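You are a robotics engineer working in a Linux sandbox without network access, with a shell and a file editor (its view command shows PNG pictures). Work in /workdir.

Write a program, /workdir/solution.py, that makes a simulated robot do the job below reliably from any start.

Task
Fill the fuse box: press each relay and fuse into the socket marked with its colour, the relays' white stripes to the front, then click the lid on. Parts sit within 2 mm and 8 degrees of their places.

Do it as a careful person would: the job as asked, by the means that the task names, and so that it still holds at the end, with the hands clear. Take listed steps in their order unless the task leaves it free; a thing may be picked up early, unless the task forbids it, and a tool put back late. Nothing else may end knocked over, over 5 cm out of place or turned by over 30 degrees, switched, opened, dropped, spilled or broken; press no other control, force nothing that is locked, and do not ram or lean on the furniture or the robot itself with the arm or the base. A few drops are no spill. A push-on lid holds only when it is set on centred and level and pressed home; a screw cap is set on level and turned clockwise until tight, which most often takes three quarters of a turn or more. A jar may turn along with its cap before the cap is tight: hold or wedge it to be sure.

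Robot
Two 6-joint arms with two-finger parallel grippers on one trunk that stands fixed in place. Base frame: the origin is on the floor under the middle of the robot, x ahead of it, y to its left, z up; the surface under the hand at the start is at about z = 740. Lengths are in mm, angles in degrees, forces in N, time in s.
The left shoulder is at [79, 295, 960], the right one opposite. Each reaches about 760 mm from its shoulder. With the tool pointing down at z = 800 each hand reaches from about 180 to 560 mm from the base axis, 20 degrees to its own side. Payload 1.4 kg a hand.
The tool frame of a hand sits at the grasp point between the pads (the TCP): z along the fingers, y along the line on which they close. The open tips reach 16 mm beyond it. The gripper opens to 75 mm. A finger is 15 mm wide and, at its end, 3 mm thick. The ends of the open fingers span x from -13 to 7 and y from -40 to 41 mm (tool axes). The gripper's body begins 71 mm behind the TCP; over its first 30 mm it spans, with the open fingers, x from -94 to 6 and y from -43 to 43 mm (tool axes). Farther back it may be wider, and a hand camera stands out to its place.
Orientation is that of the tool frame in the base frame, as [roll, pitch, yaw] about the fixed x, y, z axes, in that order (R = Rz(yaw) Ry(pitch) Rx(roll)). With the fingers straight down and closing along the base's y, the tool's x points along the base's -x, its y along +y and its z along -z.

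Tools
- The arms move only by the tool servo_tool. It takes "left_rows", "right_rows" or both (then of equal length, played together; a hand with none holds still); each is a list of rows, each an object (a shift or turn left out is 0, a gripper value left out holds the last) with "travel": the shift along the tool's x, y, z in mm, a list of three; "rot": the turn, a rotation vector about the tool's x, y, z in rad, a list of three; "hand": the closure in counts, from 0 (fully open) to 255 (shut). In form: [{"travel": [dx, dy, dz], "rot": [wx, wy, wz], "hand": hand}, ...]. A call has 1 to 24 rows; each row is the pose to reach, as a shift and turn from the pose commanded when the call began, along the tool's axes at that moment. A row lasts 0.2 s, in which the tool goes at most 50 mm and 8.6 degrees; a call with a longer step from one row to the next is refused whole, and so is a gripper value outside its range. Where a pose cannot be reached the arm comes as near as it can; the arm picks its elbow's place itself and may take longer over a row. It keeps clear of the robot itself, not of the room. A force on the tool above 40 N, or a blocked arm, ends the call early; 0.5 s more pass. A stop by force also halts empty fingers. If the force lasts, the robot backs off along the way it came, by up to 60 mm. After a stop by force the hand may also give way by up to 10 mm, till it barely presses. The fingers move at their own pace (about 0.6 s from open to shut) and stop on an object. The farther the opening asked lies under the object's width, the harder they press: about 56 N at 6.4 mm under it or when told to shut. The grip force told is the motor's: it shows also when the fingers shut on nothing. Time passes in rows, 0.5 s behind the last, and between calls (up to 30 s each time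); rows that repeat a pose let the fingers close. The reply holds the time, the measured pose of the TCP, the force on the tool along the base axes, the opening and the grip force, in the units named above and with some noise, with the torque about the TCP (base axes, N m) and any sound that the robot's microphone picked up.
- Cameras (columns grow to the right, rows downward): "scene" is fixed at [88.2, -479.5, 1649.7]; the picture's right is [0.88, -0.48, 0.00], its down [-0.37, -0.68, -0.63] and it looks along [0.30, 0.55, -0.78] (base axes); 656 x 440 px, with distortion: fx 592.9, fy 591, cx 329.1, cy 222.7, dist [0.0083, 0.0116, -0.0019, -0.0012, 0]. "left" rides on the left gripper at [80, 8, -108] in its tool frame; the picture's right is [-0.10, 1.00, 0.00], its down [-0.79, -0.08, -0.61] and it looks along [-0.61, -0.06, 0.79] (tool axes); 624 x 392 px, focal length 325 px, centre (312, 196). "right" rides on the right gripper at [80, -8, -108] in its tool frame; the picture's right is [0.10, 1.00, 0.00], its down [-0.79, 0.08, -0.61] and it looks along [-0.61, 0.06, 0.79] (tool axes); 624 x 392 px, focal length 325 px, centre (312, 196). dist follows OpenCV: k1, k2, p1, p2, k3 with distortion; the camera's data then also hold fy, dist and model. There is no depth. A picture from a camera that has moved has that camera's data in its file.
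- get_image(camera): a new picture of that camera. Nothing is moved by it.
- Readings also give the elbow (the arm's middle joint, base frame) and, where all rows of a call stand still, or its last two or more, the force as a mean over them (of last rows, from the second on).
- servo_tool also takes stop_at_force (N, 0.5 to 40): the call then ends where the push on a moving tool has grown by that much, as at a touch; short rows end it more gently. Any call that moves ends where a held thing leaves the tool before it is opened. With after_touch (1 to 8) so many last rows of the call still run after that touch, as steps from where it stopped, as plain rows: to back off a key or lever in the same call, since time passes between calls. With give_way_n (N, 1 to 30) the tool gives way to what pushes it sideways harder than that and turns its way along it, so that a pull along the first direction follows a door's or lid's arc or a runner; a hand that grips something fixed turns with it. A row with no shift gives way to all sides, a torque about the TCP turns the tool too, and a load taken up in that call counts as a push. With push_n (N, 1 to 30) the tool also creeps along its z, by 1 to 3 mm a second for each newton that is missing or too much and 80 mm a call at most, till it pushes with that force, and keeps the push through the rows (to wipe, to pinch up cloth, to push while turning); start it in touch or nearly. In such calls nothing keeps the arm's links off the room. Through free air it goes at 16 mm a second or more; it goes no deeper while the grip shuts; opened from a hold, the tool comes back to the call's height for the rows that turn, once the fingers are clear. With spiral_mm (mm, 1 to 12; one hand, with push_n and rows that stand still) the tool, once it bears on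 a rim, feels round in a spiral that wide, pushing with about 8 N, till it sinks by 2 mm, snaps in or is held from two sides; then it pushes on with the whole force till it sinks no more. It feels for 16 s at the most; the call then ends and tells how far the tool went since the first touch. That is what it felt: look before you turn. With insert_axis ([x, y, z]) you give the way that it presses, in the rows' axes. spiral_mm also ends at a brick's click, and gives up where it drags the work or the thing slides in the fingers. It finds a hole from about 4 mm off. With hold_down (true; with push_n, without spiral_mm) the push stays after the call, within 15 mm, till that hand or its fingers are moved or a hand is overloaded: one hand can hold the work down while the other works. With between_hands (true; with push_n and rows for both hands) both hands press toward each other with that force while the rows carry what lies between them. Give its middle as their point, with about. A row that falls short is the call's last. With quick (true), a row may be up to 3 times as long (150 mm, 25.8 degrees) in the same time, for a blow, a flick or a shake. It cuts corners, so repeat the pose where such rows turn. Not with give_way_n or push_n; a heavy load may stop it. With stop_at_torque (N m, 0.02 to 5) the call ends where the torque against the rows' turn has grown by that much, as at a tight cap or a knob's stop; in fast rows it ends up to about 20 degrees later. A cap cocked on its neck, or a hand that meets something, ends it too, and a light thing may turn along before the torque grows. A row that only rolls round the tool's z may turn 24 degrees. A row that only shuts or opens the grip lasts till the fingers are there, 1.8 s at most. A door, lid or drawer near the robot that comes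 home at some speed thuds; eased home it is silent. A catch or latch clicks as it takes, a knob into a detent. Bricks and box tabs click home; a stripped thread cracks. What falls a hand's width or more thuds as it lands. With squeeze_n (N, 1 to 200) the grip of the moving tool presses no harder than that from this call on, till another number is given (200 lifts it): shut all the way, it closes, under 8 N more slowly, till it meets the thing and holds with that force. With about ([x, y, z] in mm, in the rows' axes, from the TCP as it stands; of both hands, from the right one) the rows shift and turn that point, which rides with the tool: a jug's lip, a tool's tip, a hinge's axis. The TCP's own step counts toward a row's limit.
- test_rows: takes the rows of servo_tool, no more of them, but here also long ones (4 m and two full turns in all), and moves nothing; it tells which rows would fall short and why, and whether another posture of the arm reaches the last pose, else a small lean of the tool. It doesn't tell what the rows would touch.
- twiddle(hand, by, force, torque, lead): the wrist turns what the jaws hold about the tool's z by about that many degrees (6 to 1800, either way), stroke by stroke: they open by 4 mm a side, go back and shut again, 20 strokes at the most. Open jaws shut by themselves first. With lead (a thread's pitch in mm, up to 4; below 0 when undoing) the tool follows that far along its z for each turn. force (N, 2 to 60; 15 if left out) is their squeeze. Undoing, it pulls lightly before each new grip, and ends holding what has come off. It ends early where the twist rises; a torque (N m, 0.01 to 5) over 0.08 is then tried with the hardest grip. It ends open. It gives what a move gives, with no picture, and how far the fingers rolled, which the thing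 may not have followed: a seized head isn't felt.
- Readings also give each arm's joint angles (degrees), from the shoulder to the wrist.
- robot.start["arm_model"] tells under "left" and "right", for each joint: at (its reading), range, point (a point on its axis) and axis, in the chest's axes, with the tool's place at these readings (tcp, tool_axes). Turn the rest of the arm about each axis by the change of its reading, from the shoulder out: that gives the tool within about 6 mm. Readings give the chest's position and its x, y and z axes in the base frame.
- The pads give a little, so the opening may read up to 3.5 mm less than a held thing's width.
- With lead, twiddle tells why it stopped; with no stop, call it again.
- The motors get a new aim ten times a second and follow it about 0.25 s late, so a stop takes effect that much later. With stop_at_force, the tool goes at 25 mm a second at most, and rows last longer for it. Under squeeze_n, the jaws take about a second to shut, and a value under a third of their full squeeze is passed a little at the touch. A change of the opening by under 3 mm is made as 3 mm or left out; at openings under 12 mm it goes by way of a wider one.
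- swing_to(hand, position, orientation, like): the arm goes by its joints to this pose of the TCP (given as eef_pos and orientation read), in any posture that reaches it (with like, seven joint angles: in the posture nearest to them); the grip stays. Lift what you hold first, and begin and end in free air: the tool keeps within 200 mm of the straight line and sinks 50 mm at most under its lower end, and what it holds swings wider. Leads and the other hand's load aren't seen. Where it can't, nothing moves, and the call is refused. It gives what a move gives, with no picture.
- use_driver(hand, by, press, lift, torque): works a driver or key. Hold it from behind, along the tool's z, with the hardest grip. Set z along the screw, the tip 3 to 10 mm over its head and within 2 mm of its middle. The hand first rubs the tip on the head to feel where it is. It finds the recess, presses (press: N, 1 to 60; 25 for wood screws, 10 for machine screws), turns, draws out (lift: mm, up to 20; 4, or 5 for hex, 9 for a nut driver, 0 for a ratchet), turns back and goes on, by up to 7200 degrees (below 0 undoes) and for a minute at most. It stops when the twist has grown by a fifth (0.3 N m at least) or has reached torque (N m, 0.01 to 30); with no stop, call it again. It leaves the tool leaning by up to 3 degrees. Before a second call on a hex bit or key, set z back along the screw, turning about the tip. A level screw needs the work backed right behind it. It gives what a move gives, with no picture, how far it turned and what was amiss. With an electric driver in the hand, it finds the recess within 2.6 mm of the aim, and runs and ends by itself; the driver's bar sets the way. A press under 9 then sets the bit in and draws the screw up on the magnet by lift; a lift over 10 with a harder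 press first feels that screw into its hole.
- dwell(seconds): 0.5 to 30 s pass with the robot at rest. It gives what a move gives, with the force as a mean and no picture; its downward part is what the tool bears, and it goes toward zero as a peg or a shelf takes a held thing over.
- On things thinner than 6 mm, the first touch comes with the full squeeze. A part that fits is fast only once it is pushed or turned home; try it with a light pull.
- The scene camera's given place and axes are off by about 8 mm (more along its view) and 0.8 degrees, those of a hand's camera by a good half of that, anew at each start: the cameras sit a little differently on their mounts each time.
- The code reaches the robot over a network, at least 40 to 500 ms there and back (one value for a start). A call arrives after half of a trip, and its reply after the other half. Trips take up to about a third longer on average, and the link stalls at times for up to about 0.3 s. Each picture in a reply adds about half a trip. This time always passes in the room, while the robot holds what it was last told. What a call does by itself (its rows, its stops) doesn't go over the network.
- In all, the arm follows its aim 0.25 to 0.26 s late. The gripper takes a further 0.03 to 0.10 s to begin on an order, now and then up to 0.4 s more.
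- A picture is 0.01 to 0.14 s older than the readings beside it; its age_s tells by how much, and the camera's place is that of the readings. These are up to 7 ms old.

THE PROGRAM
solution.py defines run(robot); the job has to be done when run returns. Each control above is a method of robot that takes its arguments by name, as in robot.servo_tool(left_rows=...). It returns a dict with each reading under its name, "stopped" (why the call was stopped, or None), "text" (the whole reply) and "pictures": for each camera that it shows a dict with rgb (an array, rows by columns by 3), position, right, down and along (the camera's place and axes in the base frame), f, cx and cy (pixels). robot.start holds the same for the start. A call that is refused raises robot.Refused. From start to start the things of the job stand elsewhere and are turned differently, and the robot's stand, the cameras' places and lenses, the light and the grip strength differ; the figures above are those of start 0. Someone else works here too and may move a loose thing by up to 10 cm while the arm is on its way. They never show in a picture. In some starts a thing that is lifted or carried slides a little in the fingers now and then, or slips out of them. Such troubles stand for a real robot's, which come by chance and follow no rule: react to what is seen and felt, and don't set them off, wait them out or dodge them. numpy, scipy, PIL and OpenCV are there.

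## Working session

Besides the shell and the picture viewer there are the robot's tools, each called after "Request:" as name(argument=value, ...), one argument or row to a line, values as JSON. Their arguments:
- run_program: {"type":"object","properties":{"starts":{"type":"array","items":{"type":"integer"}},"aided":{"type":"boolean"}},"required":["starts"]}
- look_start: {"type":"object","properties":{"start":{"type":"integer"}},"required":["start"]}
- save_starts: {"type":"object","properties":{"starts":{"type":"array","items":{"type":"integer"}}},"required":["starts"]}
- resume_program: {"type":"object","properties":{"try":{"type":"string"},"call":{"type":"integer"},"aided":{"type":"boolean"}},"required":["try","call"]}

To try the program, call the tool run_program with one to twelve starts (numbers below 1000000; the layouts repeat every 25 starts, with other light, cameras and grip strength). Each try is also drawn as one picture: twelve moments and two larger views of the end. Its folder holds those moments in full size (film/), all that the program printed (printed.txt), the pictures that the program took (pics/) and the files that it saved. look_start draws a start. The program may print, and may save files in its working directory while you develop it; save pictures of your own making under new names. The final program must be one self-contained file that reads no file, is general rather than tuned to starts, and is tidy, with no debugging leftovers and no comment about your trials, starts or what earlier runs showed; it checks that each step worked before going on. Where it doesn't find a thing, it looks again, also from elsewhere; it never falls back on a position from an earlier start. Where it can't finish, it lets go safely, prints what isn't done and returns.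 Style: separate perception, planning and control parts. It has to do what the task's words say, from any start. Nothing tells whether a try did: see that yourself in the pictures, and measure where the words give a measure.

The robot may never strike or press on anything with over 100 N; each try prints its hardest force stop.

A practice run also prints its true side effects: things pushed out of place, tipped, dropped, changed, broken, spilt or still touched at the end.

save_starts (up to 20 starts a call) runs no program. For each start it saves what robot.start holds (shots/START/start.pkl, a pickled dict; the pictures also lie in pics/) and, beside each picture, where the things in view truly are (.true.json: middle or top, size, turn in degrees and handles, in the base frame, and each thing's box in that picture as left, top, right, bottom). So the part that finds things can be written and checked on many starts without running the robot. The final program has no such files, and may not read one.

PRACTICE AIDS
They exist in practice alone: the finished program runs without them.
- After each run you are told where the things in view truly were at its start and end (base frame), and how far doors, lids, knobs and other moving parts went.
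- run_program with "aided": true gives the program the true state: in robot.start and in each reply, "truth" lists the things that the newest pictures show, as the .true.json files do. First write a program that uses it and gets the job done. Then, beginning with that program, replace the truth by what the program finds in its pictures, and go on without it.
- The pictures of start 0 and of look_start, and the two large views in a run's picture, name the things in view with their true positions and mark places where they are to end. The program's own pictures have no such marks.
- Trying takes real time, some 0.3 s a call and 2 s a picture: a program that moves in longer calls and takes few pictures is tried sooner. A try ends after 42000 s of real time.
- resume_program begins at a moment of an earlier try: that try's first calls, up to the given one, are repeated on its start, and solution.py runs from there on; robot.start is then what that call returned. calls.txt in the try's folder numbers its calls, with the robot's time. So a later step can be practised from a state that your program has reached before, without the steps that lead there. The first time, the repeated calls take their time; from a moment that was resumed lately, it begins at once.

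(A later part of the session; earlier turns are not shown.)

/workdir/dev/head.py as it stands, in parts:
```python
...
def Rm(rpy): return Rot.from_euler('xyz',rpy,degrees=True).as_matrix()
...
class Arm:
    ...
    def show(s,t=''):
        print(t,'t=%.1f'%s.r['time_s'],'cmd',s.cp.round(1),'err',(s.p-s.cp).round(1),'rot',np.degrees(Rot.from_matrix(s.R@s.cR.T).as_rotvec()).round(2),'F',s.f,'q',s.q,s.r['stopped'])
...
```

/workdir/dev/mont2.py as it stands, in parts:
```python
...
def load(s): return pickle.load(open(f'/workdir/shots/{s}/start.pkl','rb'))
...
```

View /workdir/view/a.png

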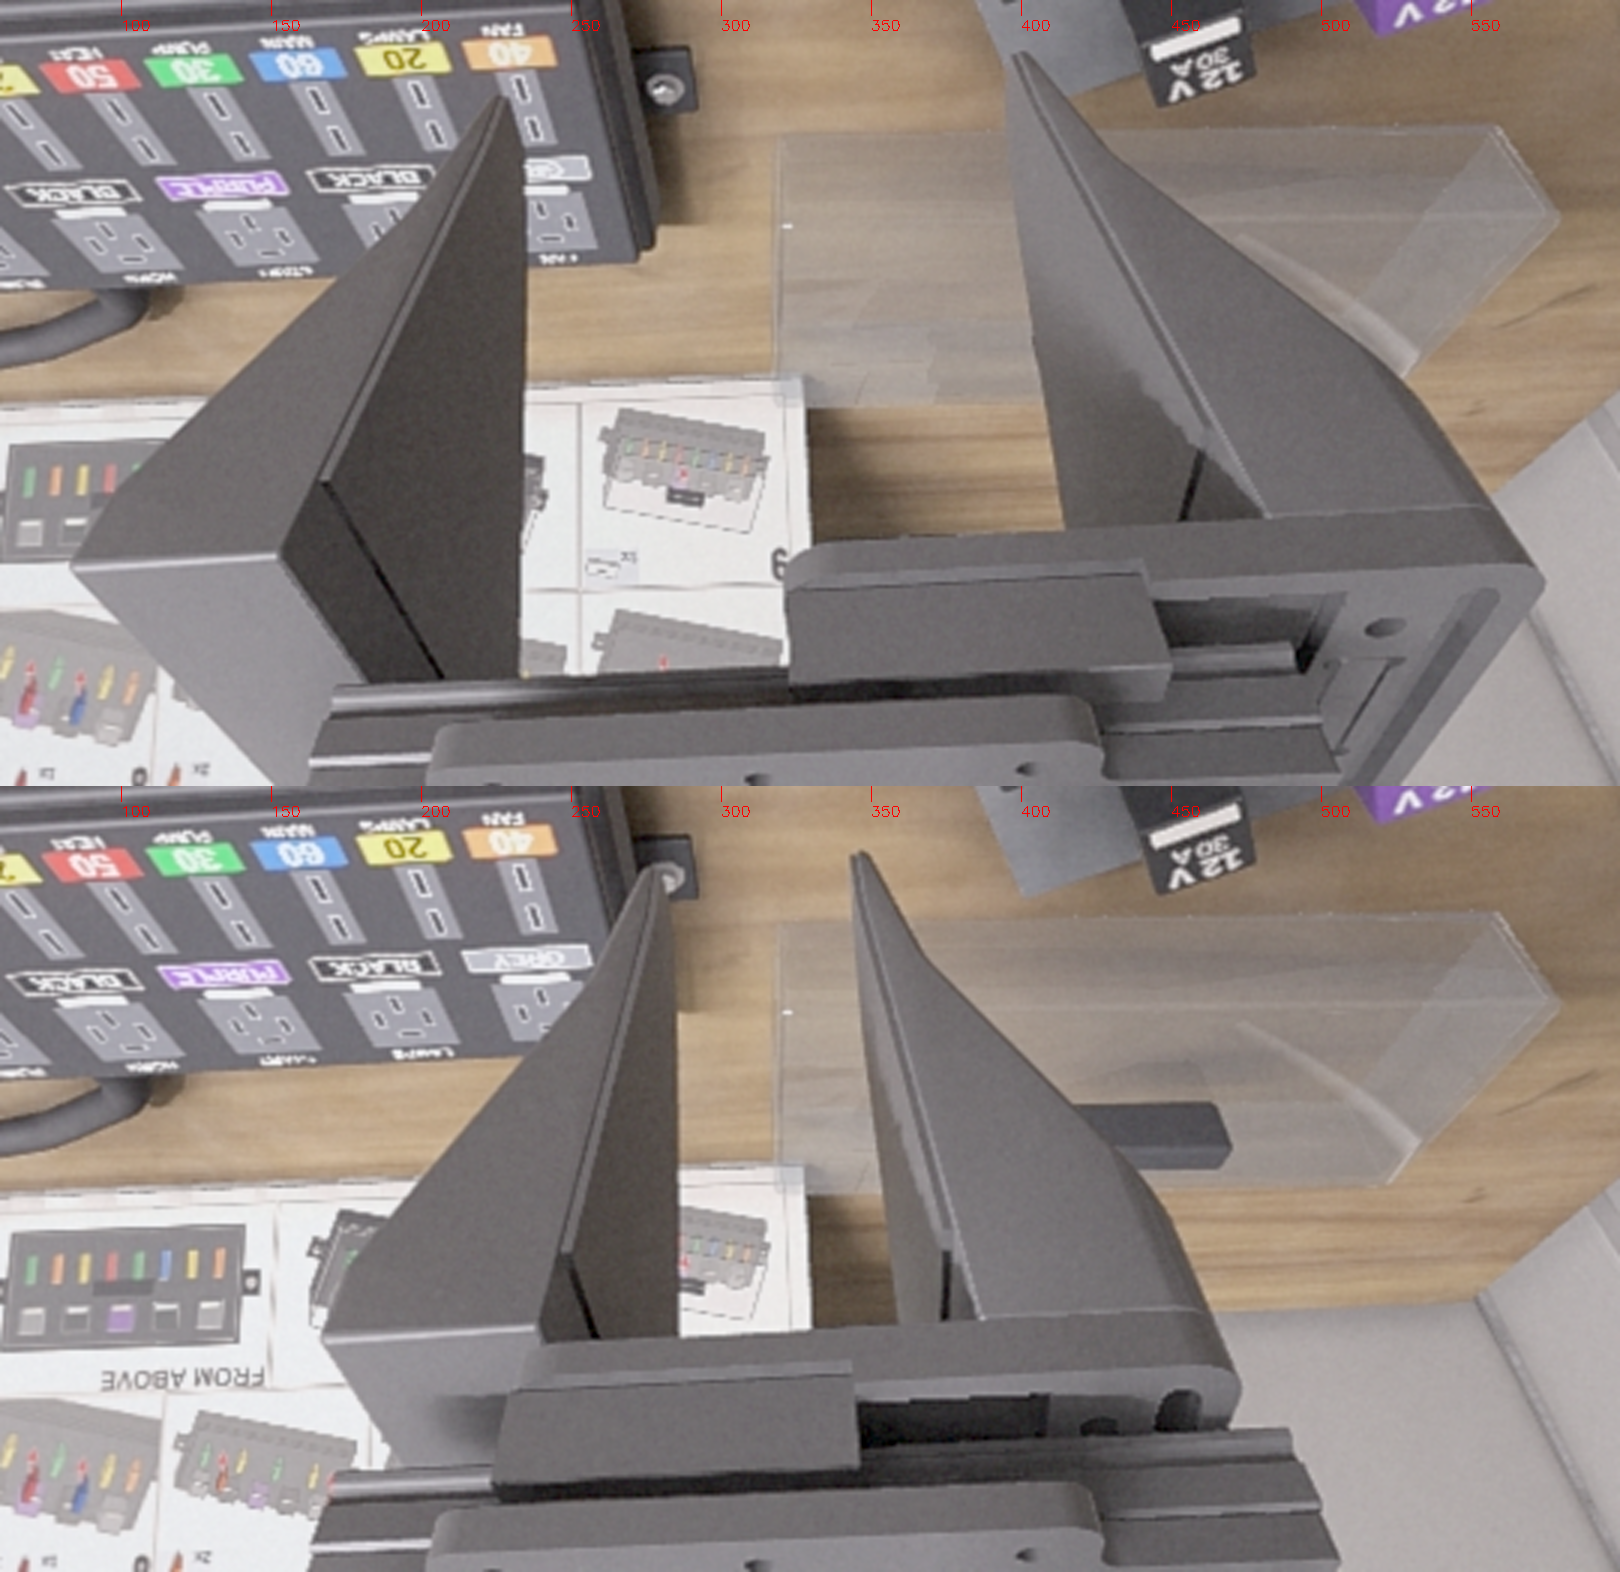

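Request:
save_starts(
  starts=[25,29,45,54,70,27,36],
)

```text
shots/25: start.pkl, pics/000_scene.true.json, pics/000_right.true.json, pics/000_left.true.json
shots/29: start.pkl, pics/000_scene.true.json, pics/000_right.true.json, pics/000_left.true.json
shots/45: start.pkl, pics/000_scene.true.json, pics/000_right.true.json, pics/000_left.true.json
shots/54: start.pkl, pics/000_scene.true.json, pics/000_right.true.json, pics/000_left.true.json
shots/70: start.pkl, pics/000_scene.true.json, pics/000_right.true.json, pics/000_left.true.json
shots/27: start.pkl, pics/000_scene.true.json, pics/000_right.true.json, pics/000_left.true.json
shots/36: start.pkl, pics/000_scene.true.json, pics/000_right.true.json, pics/000_left.true.json
```

```bash
cd /workdir; cat > dev/t9.py <<'E'
import sys; sys.path.insert(0,'/workdir/dev')
from head import *
import json
np.set_printoptions(suppress=True,precision=2,linewidth=200)
for s in [25,29,45,54,70,27,36]:
    d=json.load(open(f'/workdir/shots/{s}/pics/000_scene.true.json'))
    print(s,[(t['name'],t['centre'],t['yaw']) for t in d['things'] if t['tilt'] or 'holder' in t['name'] or 'lid' in t['name']])
for side in ['left','right']:
  M=[]
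  for s in range(25):
    st=pickle.load(open(f'/workdir/shots/{s}/start.pkl','rb')); p=st['pictures'][side]; R=Rm(st[side+'_orientation'])
    M.append(np.r_[R.T@(p['position']-st[side+'_eef_pos']),(R.T@np.array([p['right'],p['down'],p['along']]).T).ravel()])
  M=np.array(M); print(side,M.mean(0).round(4).tolist(),M.std(0))
  if side=='left': c=M[0,:3]; Rc=M[0,3:].reshape(3,3)
def ray(X,Y): return Rc@np.array([(60+(X-1)/3-311.5)/325.2,(130+(Y-1)/3-195.5)/325.2,1])
pts=[('tip',-1,499,97,657,80),('oknee',-1,412,215,598,199),('obase',-1,73,567,323,554),('ibase',-1,280,553,541,539),('pad',-1,325,483,568,467),
('tip',1,1019,52,860,66),('oknee',1,1115,157,922,171),('ok2',1,1408,380,1160,399),('obase',1,1488,508,1203,524),('corner',1,1545,580,1241,599),('ibase',1,1265,517,983,531),('bar',1,787,570,518,584)]
for n,sg,a,b,e,f in pts:
    r1,r2=ray(a,b),ray(e,f); d=np.array([0,sg*(75-27.9)/2,0])
    t,res,_,_=np.linalg.lstsq(np.c_[r1,-r2],d,rcond=None); print(n,sg,c+r1*t[0]-[0,sg*37.5,0],res)
for n,sg,a,b in [('farknee',-1,523,150),('far',-1,528,400),('far',-1,520,670),('farknee',1,1008,90),('far',1,1065,525)]:
    r=ray(a,b); print(n,sg,c+r*((sg*37.5+0-c[1])/r[1]))
# holder layouts
for s in (1,2,3,5,6,7,8):
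    d=json.load(open(f'/workdir/shots/{s}/pics/000_scene.true.json'))['things']
    for kind in ('relay','fuse'):
        h=[t for t in d if t['name']==kind+' holder'][0]; R=Rot.from_euler('z',h['yaw']+90,degrees=True).as_matrix()
        globals().setdefault('A'+kind,[]).append([R.T@(np.array(t['centre'])-h['centre']) for t in d if t['name'].endswith(' '+kind)])
print(np.mean(Arelay,0),np.mean(Afuse,0))
E
python3 dev/t9.py
```

```text
25 [('fuse box lid', [620.0, 428.0, 773.0], -93.0), ('relay holder', [447.0, 434.0, 750.0], -66.0)]
29 [('orange fuse', [589.0, -62.0, 744.0], -55.0), ('fuse box lid', [590.0, 429.0, 773.0], -82.0), ('relay holder', [344.0, 329.0, 750.0], -73.0)]
45 [('yellow fuse', [483.0, -224.0, 744.0], 29.0), ('fuse box lid', [627.0, 308.0, 773.0], -91.0), ('relay holder', [448.0, 270.0, 750.0], -62.0)]
54 [('orange fuse', [589.0, -62.0, 744.0], -55.0), ('fuse box lid', [590.0, 429.0, 773.0], -82.0), ('fuse holder', [353.0, -88.0, 750.0], -59.0), ('relay holder', [344.0, 329.0, 750.0], -73.0)]
70 [('yellow fuse', [483.0, -224.0, 744.0], 29.0), ('fuse box lid', [627.0, 308.0, 773.0], -91.0), ('relay holder', [448.0, 270.0, 750.0], -62.0)]
27 [('fuse box lid', [620.0, 403.0, 773.0], -97.0), ('relay holder', [376.0, 364.0, 750.0], -102.0), ('fuse holder', [422.0, -176.0, 750.0], -104.0)]
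36 [('fuse box lid', [565.0, 335.0, 773.0], -85.0), ('fuse holder', [453.0, -251.0, 750.0], -117.0), ('relay holder', [397.0, 278.0, 750.0], -83.0)]
left [79.8259, 7.8127, -108.3635, -0.0974, -0.787, -0.6092, 0.9952, -0.077, -0.0596, 0.0, -0.6121, 0.7908] [0.14 0.19 0.17 0.   0.   0.   0.   0.   0.   0.   0.   0.  ]
right [79.8601, -7.898, -108.0149, 0.0975, -0.787, -0.6092, 0.9952, 0.0771, 0.0598, -0.0001, -0.6121, 0.7908] [0.42 0.45 0.17 0.   0.   0.   0.   0.   0.   0.   0.   0.  ]
tip -1 [ 7.84  0.45 14.32] [0.23]
oknee -1 [  8.25  -4.71 -13.3 ] [0.02]
obase -1 [  5.19 -24.62 -58.39] [0.02]
ibase -1 [  6.51  -4.26 -59.11] [0.02]
pad -1 [  5.78  -3.22 -51.3 ] [0.]
tip 1 [ 4.94  2.36 19.27] [0.]
oknee 1 [  6.56   7.52 -10.66] [0.03]
ok2 1 [  2.38  26.06 -44.66] [0.07]
obase 1 [  2.93  24.91 -59.29] [0.]
corner 1 [  2.82  25.52 -65.86] [0.04]
ibase 1 [  4.31   6.04 -59.8 ] [0.04]
bar 1 [  3.37 -34.51 -61.62] [0.01]
farknee -1 [ -4.92 -37.5   19.  ]
far -1 [-30.58 -37.5  -10.34]
far -1 [-49.91 -37.5  -41.77]
farknee 1 [ 1.43 37.5  14.63]
far 1 [-36.82  37.5  -32.79]
[[-28.63  -0.13  17.  ]
 [-28.96 -58.07  17.  ]
 [ 28.86  29.1   17.  ]
 [ 29.14 -28.98  17.  ]
 [-28.87  57.81  17.  ]] [[ 28.95  69.09  15.  ]
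 [-28.98  68.87  15.  ]
 [ 29.23 -69.2   15.  ]
 [-28.71 -23.45  15.  ]
 [ 28.99 -23.13  15.  ]
 [-29.02  22.66  15.  ]
 [ 29.09  22.83  15.  ]
 [-28.82 -69.06  15.  ]]
```

```bash
mkdir -p /workdir/src; cd /workdir; cat > src/a_geometry.py <<'E'
"""Fill a fuse box with relays and fuses, then click its lid on."""
import cv2
import numpy as np
from scipy.spatial.transform import Rotation

# ======================================================================================
# Geometry. Lengths are in mm, angles in degrees; a pose is a 4x4 matrix.
# A thing's own frame has x to its rear, y to its left and z up.
# ======================================================================================

X, Y, Z = np.eye(3)


def pose(place=(0, 0, 0), turn=np.eye(3)):
    matrix = np.eye(4)
    matrix[:3, :3], matrix[:3, 3] = turn, place
    return matrix


def turn_about(vector):
    return Rotation.from_rotvec(vector, degrees=True).as_matrix()


def turn_vector(matrix):
    return Rotation.from_matrix(matrix[:3, :3]).as_rotvec(degrees=True)


def inverse(matrix):
    back = matrix[:3, :3].T
    return pose(-back @ matrix[:3, 3], back)


def apply(matrix, points):
    return np.asarray(points, float) @ matrix[:3, :3].T + matrix[:3, 3]


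def shifted(matrix, shift):
    """The same pose, moved along the base axes."""
    return pose(shift) @ matrix


def level_pose(place, yaw):
    return pose(place, turn_about(Z * yaw))


def yaw_of(matrix):
    return np.degrees(np.arctan2(matrix[1, 0] - matrix[0, 1], matrix[0, 0] + matrix[1, 1]))


def difference(first, second):
    """Shift and turn vector, along the base axes, that lead from one pose to another."""
    return second[:3, 3] - first[:3, 3], turn_vector(second[:3, :3] @ first[:3, :3].T)


def unit(vectors):
    return vectors / (np.linalg.norm(vectors, axis=-1, keepdims=True) + 1e-9)


E
cat > src/b_shapes.py <<'E'
# ======================================================================================
# Perception: what the things look like
# ======================================================================================

BENCH_Z = 740.0
PAINT = {
    "orange": (240, 115, 35), "yellow": (235, 200, 30), "green": (35, 175, 75),
    "red": (215, 30, 35), "blue": (35, 105, 220), "purple": (115, 55, 175),
    "grey": (140, 140, 150), "black": (30, 30, 33), "white": (230, 230, 230),
    "wood": (160, 120, 78), "holder": (100, 100, 108), "box": (58, 56, 62),
    "socket": (110, 108, 122), "handle": (50, 50, 58), "print": (170, 170, 175),
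    "some fuse": (220, 110, 35), "some relay": (95, 75, 100),
}
BRIGHTER = np.ones(3) / np.sqrt(3)
ANY_CONTRAST = np.zeros(3)
CORNER_SIGNS = np.array([(a, b, c) for a in (-1, 1) for b in (-1, 1) for c in (-1, 1)])


def contrast_of(colour):
    """The direction in colour space in which a paint stands out from dull surroundings."""
    chroma = np.array(PAINT[colour], float) - np.mean(PAINT[colour])
    if colour.startswith("some") or np.linalg.norm(chroma) < 50:
        return ANY_CONTRAST
    return unit(chroma)


class Block:
    """A box with rounded edges, set in its shape's frame by a pose."""

    def __init__(self, place, size, colour, radius=0.0, creases=False, weight=1.0):
        self.pose = pose(place)
        self.half = np.array(size, float) / 2
        self.colour, self.radius, self.creases, self.weight = colour, radius, creases, weight

    def corners(self, margin=0.0):
        return apply(self.pose, CORNER_SIGNS * (self.half + margin))

    def faces(self, eye):
        """Outline and paint of each face that is turned to the eye."""
        local = apply(inverse(self.pose), eye)
        for axis in range(3):
            if abs(local[axis]) > self.half[axis]:
                side = CORNER_SIGNS[:, axis] == np.sign(local[axis])
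                shade = 0.65 + 0.35 * abs(self.pose[2, axis])
                yield self.corners()[side][[0, 1, 3, 2]], np.array(PAINT[self.colour]) * shade

    def lines(self, eye):
        """The edges seen from the eye: ends, outward direction, radius, contrast, weight."""
        local, core = apply(inverse(self.pose), eye), self.half - self.radius
        for along in range(3):
            a, b = (along + 1) % 3, (along + 2) % 3
            for signs in ((-1, -1), (-1, 1), (1, -1), (1, 1)):
                seen = [s * local[k] > self.half[k] for s, k in zip(signs, (a, b))]
                if not any(seen) or (all(seen) and not self.creases):
                    continue
                out = np.zeros(3)
                out[[a, b]] = signs
                reach = np.eye(3)[along] * core[along]
                ends = apply(self.pose, [out * core - reach, out * core + reach])
                contrast = ANY_CONTRAST if all(seen) else contrast_of(self.colour)
                yield ends, self.pose[:3, :3] @ out, self.radius, contrast, self.weight

    def hides(self, eye, points, margin):
        """Which points lie behind this block, grown by the margin."""
        back = inverse(self.pose)
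        start = apply(back, eye)
        ray = apply(back, points) - start + 1e-9
        low, high = (-self.half - margin - start) / ray, (self.half + margin - start) / ray
        enter, leave = np.minimum(low, high).max(1), np.maximum(low, high).min(1)
        return (enter < leave) & (leave > 0) & (enter < 1 - (2 * margin + 2) / np.linalg.norm(ray, axis=1))


class Mark:
    """A printed rectangle on a face; sides names its clean edges: front, rear, left, right."""

    def __init__(self, place, size, colour, sides="frlr", weight=1.0):
        self.pose = pose(place)
        self.half = np.array([size[0], size[1], 0.0]) / 2
        self.colour, self.sides, self.weight = colour, sides, weight

    def faces(self, eye):
        if apply(inverse(self.pose), eye)[2] > 0:
            yield apply(self.pose, CORNER_SIGNS[[0, 2, 6, 4]] * self.half), np.array(PAINT[self.colour])

    def lines(self, eye):
        if unit(apply(inverse(self.pose), eye))[2] < 0.1:
            return
        for flag, out, along in zip(self.sides, (-X, X, Y, -Y), (Y, Y, X, X)):
            if flag != "-":
                ends = apply(self.pose, [(out - along) * self.half, (out + along) * self.half])
                yield ends, self.pose[:3, :3] @ out, 0.0, BRIGHTER, self.weight


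def placed(pieces, where):
    """Fresh pieces of a part, moved to their place in a larger shape."""
    for piece in pieces:
        piece.pose = where @ piece.pose
    return pieces


class Relay:
    """A part's origin is the middle of its body's underside; its pins reach below that."""
    name, colours = "relay", ("black", "grey", "purple")
    length, width, height, pins = 28.0, 28.0, 26.0, 12.0

    @staticmethod
    def pieces(colour):
        return [Block((0, 0, 13), (28, 28, 26), colour, radius=1.5),
                Mark((-9.3, 0, 26), (5.0, 23.0), "white"),
                Mark((5, 0, 26), (12, 17), "print" if colour == "grey" else "socket", sides="----")]


class Fuse:
    name, colours = "fuse", ("yellow", "green", "orange", "red", "blue")
    length, width, height, pins = 30.0, 9.0, 22.0, 12.0

    @staticmethod
    def pieces(colour):
        return [Block((0, 0, 11), (30, 9, 22), colour, radius=0.6)]


HOLDER_HEIGHT = 20.0
HOLDER_SIZE = {Relay: (104, 160), Fuse: (106, 170)}
HOLDER_SLOTS = {Relay: [(-29, 58), (-29, 0), (-29, -58), (29, 29), (29, -29)],
                Fuse: [(x, y) for x in (-29, 29) for y in (69, 23, -23, -69)]}
BOX_HEIGHT = 32.0
SOCKETS = {Relay: [(31.0, 98.4 - 49.2 * i) for i in range(5)],
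           Fuse: [(-22.2, 105.0 - 30 * i) for i in range(8)]}
LABEL_X = {Relay: 4.3, Fuse: -44.0}


def holder_pieces(kind):
    """A holder's origin is the middle of its top."""
    return [Block((0, 0, -HOLDER_HEIGHT / 2), (*HOLDER_SIZE[kind], HOLDER_HEIGHT), "holder", creases=True)]


def box_pieces():
    """The box's origin is the middle of its printed top."""
    pieces = [Block((-1, 0, -BOX_HEIGHT / 2), (114, 250, BOX_HEIGHT), "box", weight=0)]
    for x, y in SOCKETS[Fuse]:
        pieces += [Mark((x, y, 0), (30.8, 11.3), "socket", sides="-rlr"),
                   Mark((LABEL_X[Fuse], y, 0), (10.2, 24.1), "some fuse")]
    for x, y in SOCKETS[Relay]:
        pieces += [Mark((x, y, 0), (30.1, 30.1), "socket", sides="-rlr"),
                   Mark((13.9, y, 0), (4.1, 22.1), "white"),
                   Mark((LABEL_X[Relay], y, 0), (10.7, 40.0), "print", sides="f-lr", weight=0.5)]
    return pieces


E
cat > src/c_vision.py <<'E'
# ======================================================================================
# Perception: finding a shape in a picture and fitting its pose
# ======================================================================================

class View:
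    """One picture. told is the camera's pose by the readings; covered marks useless pixels."""

    def __init__(self, picture):
        self.rgb = picture["rgb"].astype(np.float32)
        self.focal = np.array([picture["f"], picture.get("fy", picture["f"])])
        self.centre = np.array([picture["cx"], picture["cy"]]) - 0.5
        self.distortion = np.array(picture.get("dist", np.zeros(5)), float)
        axes = np.array([picture["right"], picture["down"], picture["along"]]).T
        self.told = pose(picture["position"], Rotation.from_matrix(axes).as_matrix())
        self.covered = np.zeros(self.rgb.shape[:2], np.uint8)

    def pixels(self, points):
        """Where points given in the camera's frame show."""
        flat = points[..., :2] / np.maximum(points[..., 2:], 1e-3)
        if self.distortion.any():
            k1, k2, p1, p2, k3 = self.distortion
            x, y = np.clip(flat[..., 0], -2, 2), np.clip(flat[..., 1], -2, 2)
            r2 = x * x + y * y
            gain = 1 + r2 * (k1 + r2 * (k2 + r2 * k3))
            flat = np.stack([x * gain + 2 * p1 * x * y + p2 * (r2 + 2 * x * x),
                             y * gain + 2 * p2 * x * y + p1 * (r2 + 2 * y * y)], -1)
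        return np.clip(flat * self.focal + self.centre, -5000, 5000)

    def colours(self, pixels, image=None):
        """The picture's values at a two-dimensional array of pixels."""
        image = self.rgb if image is None else image
        return cv2.remap(image, pixels.astype(np.float32), None, cv2.INTER_CUBIC, borderMode=cv2.BORDER_REPLICATE)

    def usable(self, pixels):
        rows, columns = self.covered.shape
        u, v = np.round(pixels[..., 0]).astype(int), np.round(pixels[..., 1]).astype(int)
        inside = (u >= 3) & (u < columns - 3) & (v >= 3) & (v < rows - 3)
        return inside & (self.covered[np.clip(v, 0, rows - 1), np.clip(u, 0, columns - 1)] == 0)

    def cover(self, points, margin=3):
        """Mark the hull of points in the camera's frame as useless."""
        hull = cv2.convexHull(np.round(self.pixels(points)).astype(np.int32))
        cv2.fillConvexPoly(self.covered, hull, 1)
        cv2.polylines(self.covered, [hull], True, 1, 2 * margin + 1)


class EdgePoints:
    """Points along the edges of a shape that show in a view."""
    SPACING = 3.0

    def __init__(self, view, pieces, seen):
        eye = inverse(seen)[:3, 3]
        rows = []
        for owner, piece in enumerate(pieces):
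            for ends, out, radius, contrast, weight in piece.lines(eye) if piece.weight else ():
                length = np.linalg.norm(np.diff(view.pixels(apply(seen, ends)), axis=0))
                if length < 5:
                    continue
                count = int(min((length - 4) / self.SPACING + 1, 60))
                share = (2 + (length - 4) * (np.arange(count) + 0.5) / count) / length
                points = ends[0] + share[:, None] * (ends[1] - ends[0])
                along = unit(ends[1] - ends[0])
                across = unit(np.cross(along, ends[0] - eye))
                across *= np.sign(across @ out)
                rest = np.r_[across, along, contrast, weight, owner]
                rows.append(np.c_[points + radius * across, np.tile(rest, (count, 1))])
        table = np.vstack(rows) if rows else np.zeros((0, 14))
        in_camera = apply(seen, table[:, :3])
        keep = view.usable(view.pixels(in_camera)) & (in_camera[:, 2] > 20)
        for owner, piece in enumerate(pieces):
            if isinstance(piece, Block):
                keep &= ~piece.hides(eye, table[:, :3], 1.0) | (table[:, 13] == owner) | self.rests_on(piece, table)
        table = table[keep]
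        self.points, self.across, self.along = table[:, :3], table[:, 3:6], table[:, 6:9]
        self.contrast, self.weight, self.owner = table[:, 9:12], table[:, 12], table[:, 13].astype(int)

    @staticmethod
    def rests_on(block, table):
        return apply(inverse(block.pose), table[:, :3])[:, 2] > block.half[2] - 0.7

    def search(self, view, seen, reach):
        """For each point: the nearby edge in the picture, its normal, and how clear it is."""
        at = view.pixels(apply(seen, self.points))
        tangent = unit(view.pixels(apply(seen, self.points + 0.1 * self.along)) - at)
        normal = tangent[:, ::-1] * (1, -1)
        normal *= np.sign(((view.pixels(apply(seen, self.points + 0.1 * self.across)) - at) * normal).sum(1))[:, None]
        steps = np.arange(-2 * reach - 4, 2 * reach + 5) / 2
        line = at[:, None] + steps[None, :, None] * normal[:, None]
        profile = sum(view.colours(line + side * tangent[:, None]) for side in (-1.5, -0.5, 0.5, 1.5)) / 4
        slope = (profile[:, :-4] + profile[:, 1:-3] - profile[:, 3:-1] - profile[:, 4:]) / 3
        steps = steps[2:-2]
        directed = self.contrast.any(1)[:, None]
        response = np.where(directed, np.einsum("nsc,nc->ns", slope, self.contrast), np.linalg.norm(slope, axis=2))
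        middle = response[:, 1:-1]
        peak = (middle >= response[:, :-2]) & (middle > response[:, 2:]) & (middle > 0)
        merit = peak * np.sqrt(np.maximum(middle, 0)) * np.exp(-0.5 * (steps[1:-1] / (0.8 * reach)) ** 2)
        best, each = merit.argmax(1) + 1, np.arange(len(at))
        before, top, after = (response[each, best + k] for k in (-1, 0, 1))
        offset = steps[best] + 0.25 * (before - after) / np.minimum(before - 2 * top + after, -1e-6)
        clear = np.clip((top - 2.5) / 8, 0, 1) * (merit.max(1) > 0)
        return at + np.clip(offset, -reach - 1, reach + 1)[:, None] * normal, normal, clear


class Fit:
    """A shape's pose in the camera's frame, fitted to the edges in a view.

    freedom is how far the pose may be off the guess along and about the shape's x, y and z.
    support is the share of edge points that were found, count how many that is.
    """
    SCATTER = 1.0

    def __init__(self, view, pieces, guess, freedom, reaches=(7, 5, 3, 2, 2)):
        self.seen, self.support, self.count = guess, 0.0, 0
        stiffness = np.diag(1 / np.array(freedom, float) ** 2)
        for reach in reaches:
            self.edges = EdgePoints(view, pieces, self.seen)
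            if len(self.edges.points) < 6:
                self.support, self.count = 0.0, 0
                return
            targets, normals, clear = self.edges.search(view, self.seen, reach)
            for tolerance in (reach, reach / 2, reach / 3.5):
                errors = self.step(view, targets, normals, clear, tolerance, guess, stiffness)
            self.found = (np.abs(errors) < 0.9) & (clear > 0.15)
            self.support, self.count = self.found.mean(), int(self.found.sum())
        self.errors = errors

    def step(self, view, targets, normals, clear, tolerance, guess, stiffness):
        points = self.edges.points
        in_camera = apply(self.seen, points)
        errors = ((targets - view.pixels(in_camera)) * normals).sum(1)
        scaled = normals * view.focal / in_camera[:, 2:]
        push = np.c_[scaled, -(scaled * in_camera[:, :2]).sum(1) / in_camera[:, 2]] @ self.seen[:3, :3]
        jacobian = np.c_[push, np.cross(points, push) * np.pi / 180]
        weights = self.edges.weight * clear / (1 + (errors / tolerance) ** 2) ** 2 / self.SCATTER ** 2
        off = inverse(guess) @ self.seen
        self.information = jacobian.T @ (jacobian * weights[:, None]) + stiffness
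        pull = jacobian.T @ (errors * weights) - stiffness @ np.r_[off[:3, 3], turn_vector(off)]
        change = np.linalg.solve(self.information, pull)
        self.seen = self.seen @ pose(change[:3], turn_about(change[3:]))
        return errors - jacobian @ change


def shades(image):
    """Brightest and darkest channel: vivid paints of any hue look alike in them."""
    return np.dstack([image.max(2), image.min(2)]).astype(np.float32)


def draw_flat(pieces, eye, height, half, cell):
    """A shape on the bench as it shows from the eye on the level plane at that height."""
    fine = 3
    size = (2 * np.array(half) + 1) * fine
    canvas = np.full((*size, 3), PAINT["wood"], np.uint8)
    order = sorted(pieces, key=lambda piece: (piece.pose[2, 3] + piece.half[2] > 1,
                                              isinstance(piece, Mark), -np.linalg.norm(piece.pose[:3, 3] - eye)))
    for piece in order:
        for outline, paint in piece.faces(eye):
            flat = eye[:2] + (outline[:, :2] - eye[:2]) * ((eye[2] - height) / (eye[2] - outline[:, 2:]))
            corners = (flat / cell * fine + (size - 1) / 2)[:, ::-1]
            cv2.fillConvexPoly(canvas, np.round(corners * 16).astype(np.int32), paint.tolist(), shift=4)
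    return cv2.resize(shades(canvas), None, fx=1 / fine, fy=1 / fine, interpolation=cv2.INTER_AREA)


def likeness(image, valid, template):
    """Correlation of a template with the valid part of an image, lowered where little is valid."""
    def slide(picture, kernel):
        return cv2.matchTemplate(np.ascontiguousarray(picture), np.ascontiguousarray(kernel), cv2.TM_CCORR)

    ones = np.ones(template.shape[:2], np.float32)
    template = template - template.mean((0, 1))
    image = (image - image[valid > 0].mean(0)) * valid[..., None]
    count = slide(valid, ones) + 1e-3
    cross, image_spread = slide(image, template), slide((image ** 2).sum(2), ones)
    template_spread = slide(valid, (template ** 2).sum(2))
    for channel in range(image.shape[2]):
        image_sum, template_sum = slide(image[..., channel], ones), slide(valid, template[..., channel])
        cross -= image_sum * template_sum / count
        image_spread -= image_sum ** 2 / count
        template_spread -= template_sum ** 2 / count
    score = cross / np.sqrt(np.maximum(image_spread, 30 * count) * np.maximum(template_spread, 30 * count))
    return score * np.sqrt(np.minimum(count / (0.6 * ones.size), 1))


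def search_bench(view, camera, pieces, guess, span, turns, cell, height=0.0):
    """Score and level pose of the best match of a shape within span of a guess, tried at some turns."""
    corners = np.vstack([piece.corners() for piece in pieces if isinstance(piece, Block)])
    half = np.ceil((np.abs(corners[:, :2]).max(0) + 14) / cell).astype(int)
    wide = half + int(np.ceil(span / cell))
    grid = np.dstack(np.meshgrid(*(np.arange(-n, n + 1) * cell for n in wide), [height], indexing="ij"))
    distance = np.linalg.norm(camera[:3, 3] - guess[:3, 3])
    smooth = cv2.GaussianBlur(shades(view.rgb), (0, 0), max(0.4 * cell * view.focal[0] / distance, 0.5))
    best = (0.0, guess)
    for turn in turns:
        frame = guess @ level_pose((0, 0, 0), turn)
        in_camera = apply(inverse(camera) @ frame, grid)
        pixels = view.pixels(in_camera)
        valid = (view.usable(pixels) & (in_camera[..., 2] > 20)).astype(np.float32)
        if valid.sum() < 100:
            continue
        template = draw_flat(pieces, apply(inverse(frame), camera[:3, 3]), height, half, cell)
        scores = likeness(view.colours(pixels, smooth), valid, cv2.GaussianBlur(template, (0, 0), 0.6))
        at = np.array(np.unravel_index(scores.argmax(), scores.shape))
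        if scores.max() > best[0]:
            best = (float(scores.max()), frame @ pose((*((at - wide + half) * cell), 0)))
    return best


E
cat > dev/lib.py <<'E'
import glob, pickle, json, sys, time, os
for _f in sorted(glob.glob('/workdir/src/[a-y]_*.py')): exec(compile(open(_f).read(),_f,'exec'))
np.set_printoptions(suppress=True,precision=2,linewidth=200)
def start(s): return pickle.load(open(f'/workdir/shots/{s}/start.pkl','rb'))
def truth(s):
    d={}
    for c in ['scene','left','right']:
        for t in json.load(open(f'/workdir/shots/{s}/pics/000_{c}.true.json'))['things']: d[(t['name'],tuple(t['centre']))]=t
    return list(d.values())
def overlay(view,fits,sc=2,crop=None,gamma=1):
    im=(255*(np.clip(view.rgb,0,255)/255)**gamma).astype(np.uint8)[:,:,::-1].copy()
    im=cv2.resize(im,None,fx=sc,fy=sc,interpolation=cv2.INTER_CUBIC)
    cov=cv2.resize(view.covered,None,fx=sc,fy=sc,interpolation=cv2.INTER_NEAREST)
    cs,_=cv2.findContours(cov,cv2.RETR_LIST,cv2.CHAIN_APPROX_NONE); cv2.drawContours(im,cs,-1,(255,128,0),1)
    for f in fits:
        if f is None or not f.count: continue
        px=view.pixels(apply(f.seen,f.edges.points))
        for p,ok in zip(px,f.found):
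            cv2.circle(im,tuple(np.round(((p+.5)*sc-.5)*16).astype(int).tolist()),int(16*max(.7,sc/4)),(0,255,0) if ok else (0,0,255),-1,cv2.LINE_AA,4)
    if crop: im=im[crop[1]*sc:crop[3]*sc,crop[0]*sc:crop[2]*sc]
    return im
def montage(ims,cols,name='a',labels=None):
    h=max(i.shape[0] for i in ims); w=max(i.shape[1] for i in ims)
    ims=[np.pad(i,((0,h-i.shape[0]),(0,w-i.shape[1]),(0,0))) for i in ims]
    for i,l in zip(ims,labels or []): cv2.putText(i,str(l),(4,16),0,.55,(0,255,255),2)
    while len(ims)%cols: ims.append(np.zeros_like(ims[0]))
    cv2.imwrite(f'/workdir/view/{name}.png',np.vstack([np.hstack(ims[i:i+cols]) for i in range(0,len(ims),cols)]))
E
cat > dev/t10.py <<'E'
exec(open('/workdir/dev/lib.py').read())
from scipy.optimize import least_squares
# refine the finger outline over many mounts
MOUNT=pose((79.85,7.85,-108.2),Rotation.from_matrix(np.array([[-0.0974,-0.787,-0.6092],[0.9952,-0.077,-0.0596],[0,-0.6121,0.7908]])).as_matrix())
def mount(side):
    F=np.diag([1,-1,1,1.]); G=np.diag([-1,1,1,1.])
    return MOUNT if side=='left' else F@MOUNT@G
class Line:
    weight=1.0
    def __init__(s,a,b,out): s.e=np.array([a,b],float); s.out=np.array(out,float)
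    def lines(s,eye): yield s.e,s.out,0.0,ANY_CONTRAST,1.0
V=np.array([[6,24,-44],[7,6,-12],[6.5,2.5,16.3],[6.5,0,16.8],[-2,0,16.5],[-34,0,-25]],float)
def pieces(V):
    out=[]
    for sg in (-1,1):
        W=V*[1,sg,1]+[0,sg*37.5,0]
        for i,o in enumerate([(0,sg,0),(0,sg,0),(0,0,1),(0,-sg,0),(0,-sg,0)]): out.append(Line(W[i],W[i+1],o))
    return out
views=[(s,side,View(start(s)['pictures'][side])) for s in list(range(25))+[25,29,45,54,70,27,36] for side in ('left','right')]
def coarse(view,P,seen):
    g=cv2.GaussianBlur(view.rgb,(0,0),1); gx=cv2.Sobel(g,cv2.CV_32F,1,0); gy=cv2.Sobel(g,cv2.CV_32F,0,1)
    E=EdgePoints(view,P,seen); at=view.pixels(apply(seen,E.points)); t=unit(view.pixels(apply(seen,E.points+E.along*.1))-at); n=t[:,::-1]*(1,-1)
    G=np.array(np.meshgrid(np.arange(-8,9,1.),np.arange(-8,9,1.),np.arange(-8,9,1.))).reshape(3,-1).T
    px=view.pixels(apply(seen,E.points[None]+G[:,None]))
    r=np.linalg.norm(view.colours(px,gx)*n[None,:,:1]+view.colours(px,gy)*n[None,:,1:],axis=2)
    sc=np.sqrt(np.minimum(r,200)).mean(1); return seen@pose(G[sc.argmax()])
seens=[coarse(v,pieces(V),inverse(mount(side))) for s,side,v in views]
for it in range(4):
    fits=[Fit(v,pieces(V),inverse(mount(side)),(5,5,5,.5,.5,.5),reaches=()) for s,side,v in views]
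    fits=[Fit(v,pieces(V),sn,(5,5,5,.5,.5,.5),reaches=(4,3,2) if it==0 else (3,2)) for (s,side,v),sn in zip(views,seens)]
    seens=[f.seen for f in fits]
    D=np.array([np.r_[(mount(side)@f.seen)[:3,3],turn_vector(mount(side)@f.seen)] for (s,side,v),f in zip(views,fits)])
    print('support',np.array([f.support for f in fits]).round(2).mean(),'mean',D.mean(0),'std',D.std(0))
    obs=[]
    for (s,side,v),f in zip(views,fits):
        t,n,c=f.edges.search(v,f.seen,3); obs.append((v,f.seen,t,c,f.edges.owner))
    def res(x):
        P=pieces(V+x.reshape(-1,3)); out=[x*1.]
        for v,sn,t,c,ow in obs:
            e=np.array([v.pixels(apply(sn,p.e)) for p in P])[ow]; d=unit(e[:,1]-e[:,0]); r=t-e[:,0]
            out.append((r[:,0]*d[:,1]-r[:,1]*d[:,0])*c)
        return np.concatenate(out)
    x=least_squares(res,np.zeros(V.size),loss='cauchy',f_scale=.5).x.reshape(-1,3); x[3:,1]=0; V=V+x
    sh=D.mean(0)[:3]*[1,0,1]; V=V+sh; seens=[sn@pose(-sh) for sn in seens]
    print(V)
print(np.array([f.support for f in fits]))
montage([overlay(views[i][2],[fits[i]],3,(150,120,520,330)) for i in (0,1,6,17)],2)
E
python3 dev/t10.py
```

```text
Traceback (most recent call last):
  File "/workdir/dev/t10.py", line 29, in <module>
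    fits=[Fit(v,pieces(V),inverse(mount(side)),(5,5,5,.5,.5,.5),reaches=()) for s,side,v in views]
          ~~~^^^^^^^^^^^^^^^^^^^^^^^^^^^^^^^^^^^^^^^^^^^^^^^^^^^^^^^^^^^^^^
  File "/workdir/src/c_vision.py", line 125, in __init__
    self.errors = errors
                  ^^^^^^
UnboundLocalError: cannot access local variable 'errors' where it is not associated with a value
```

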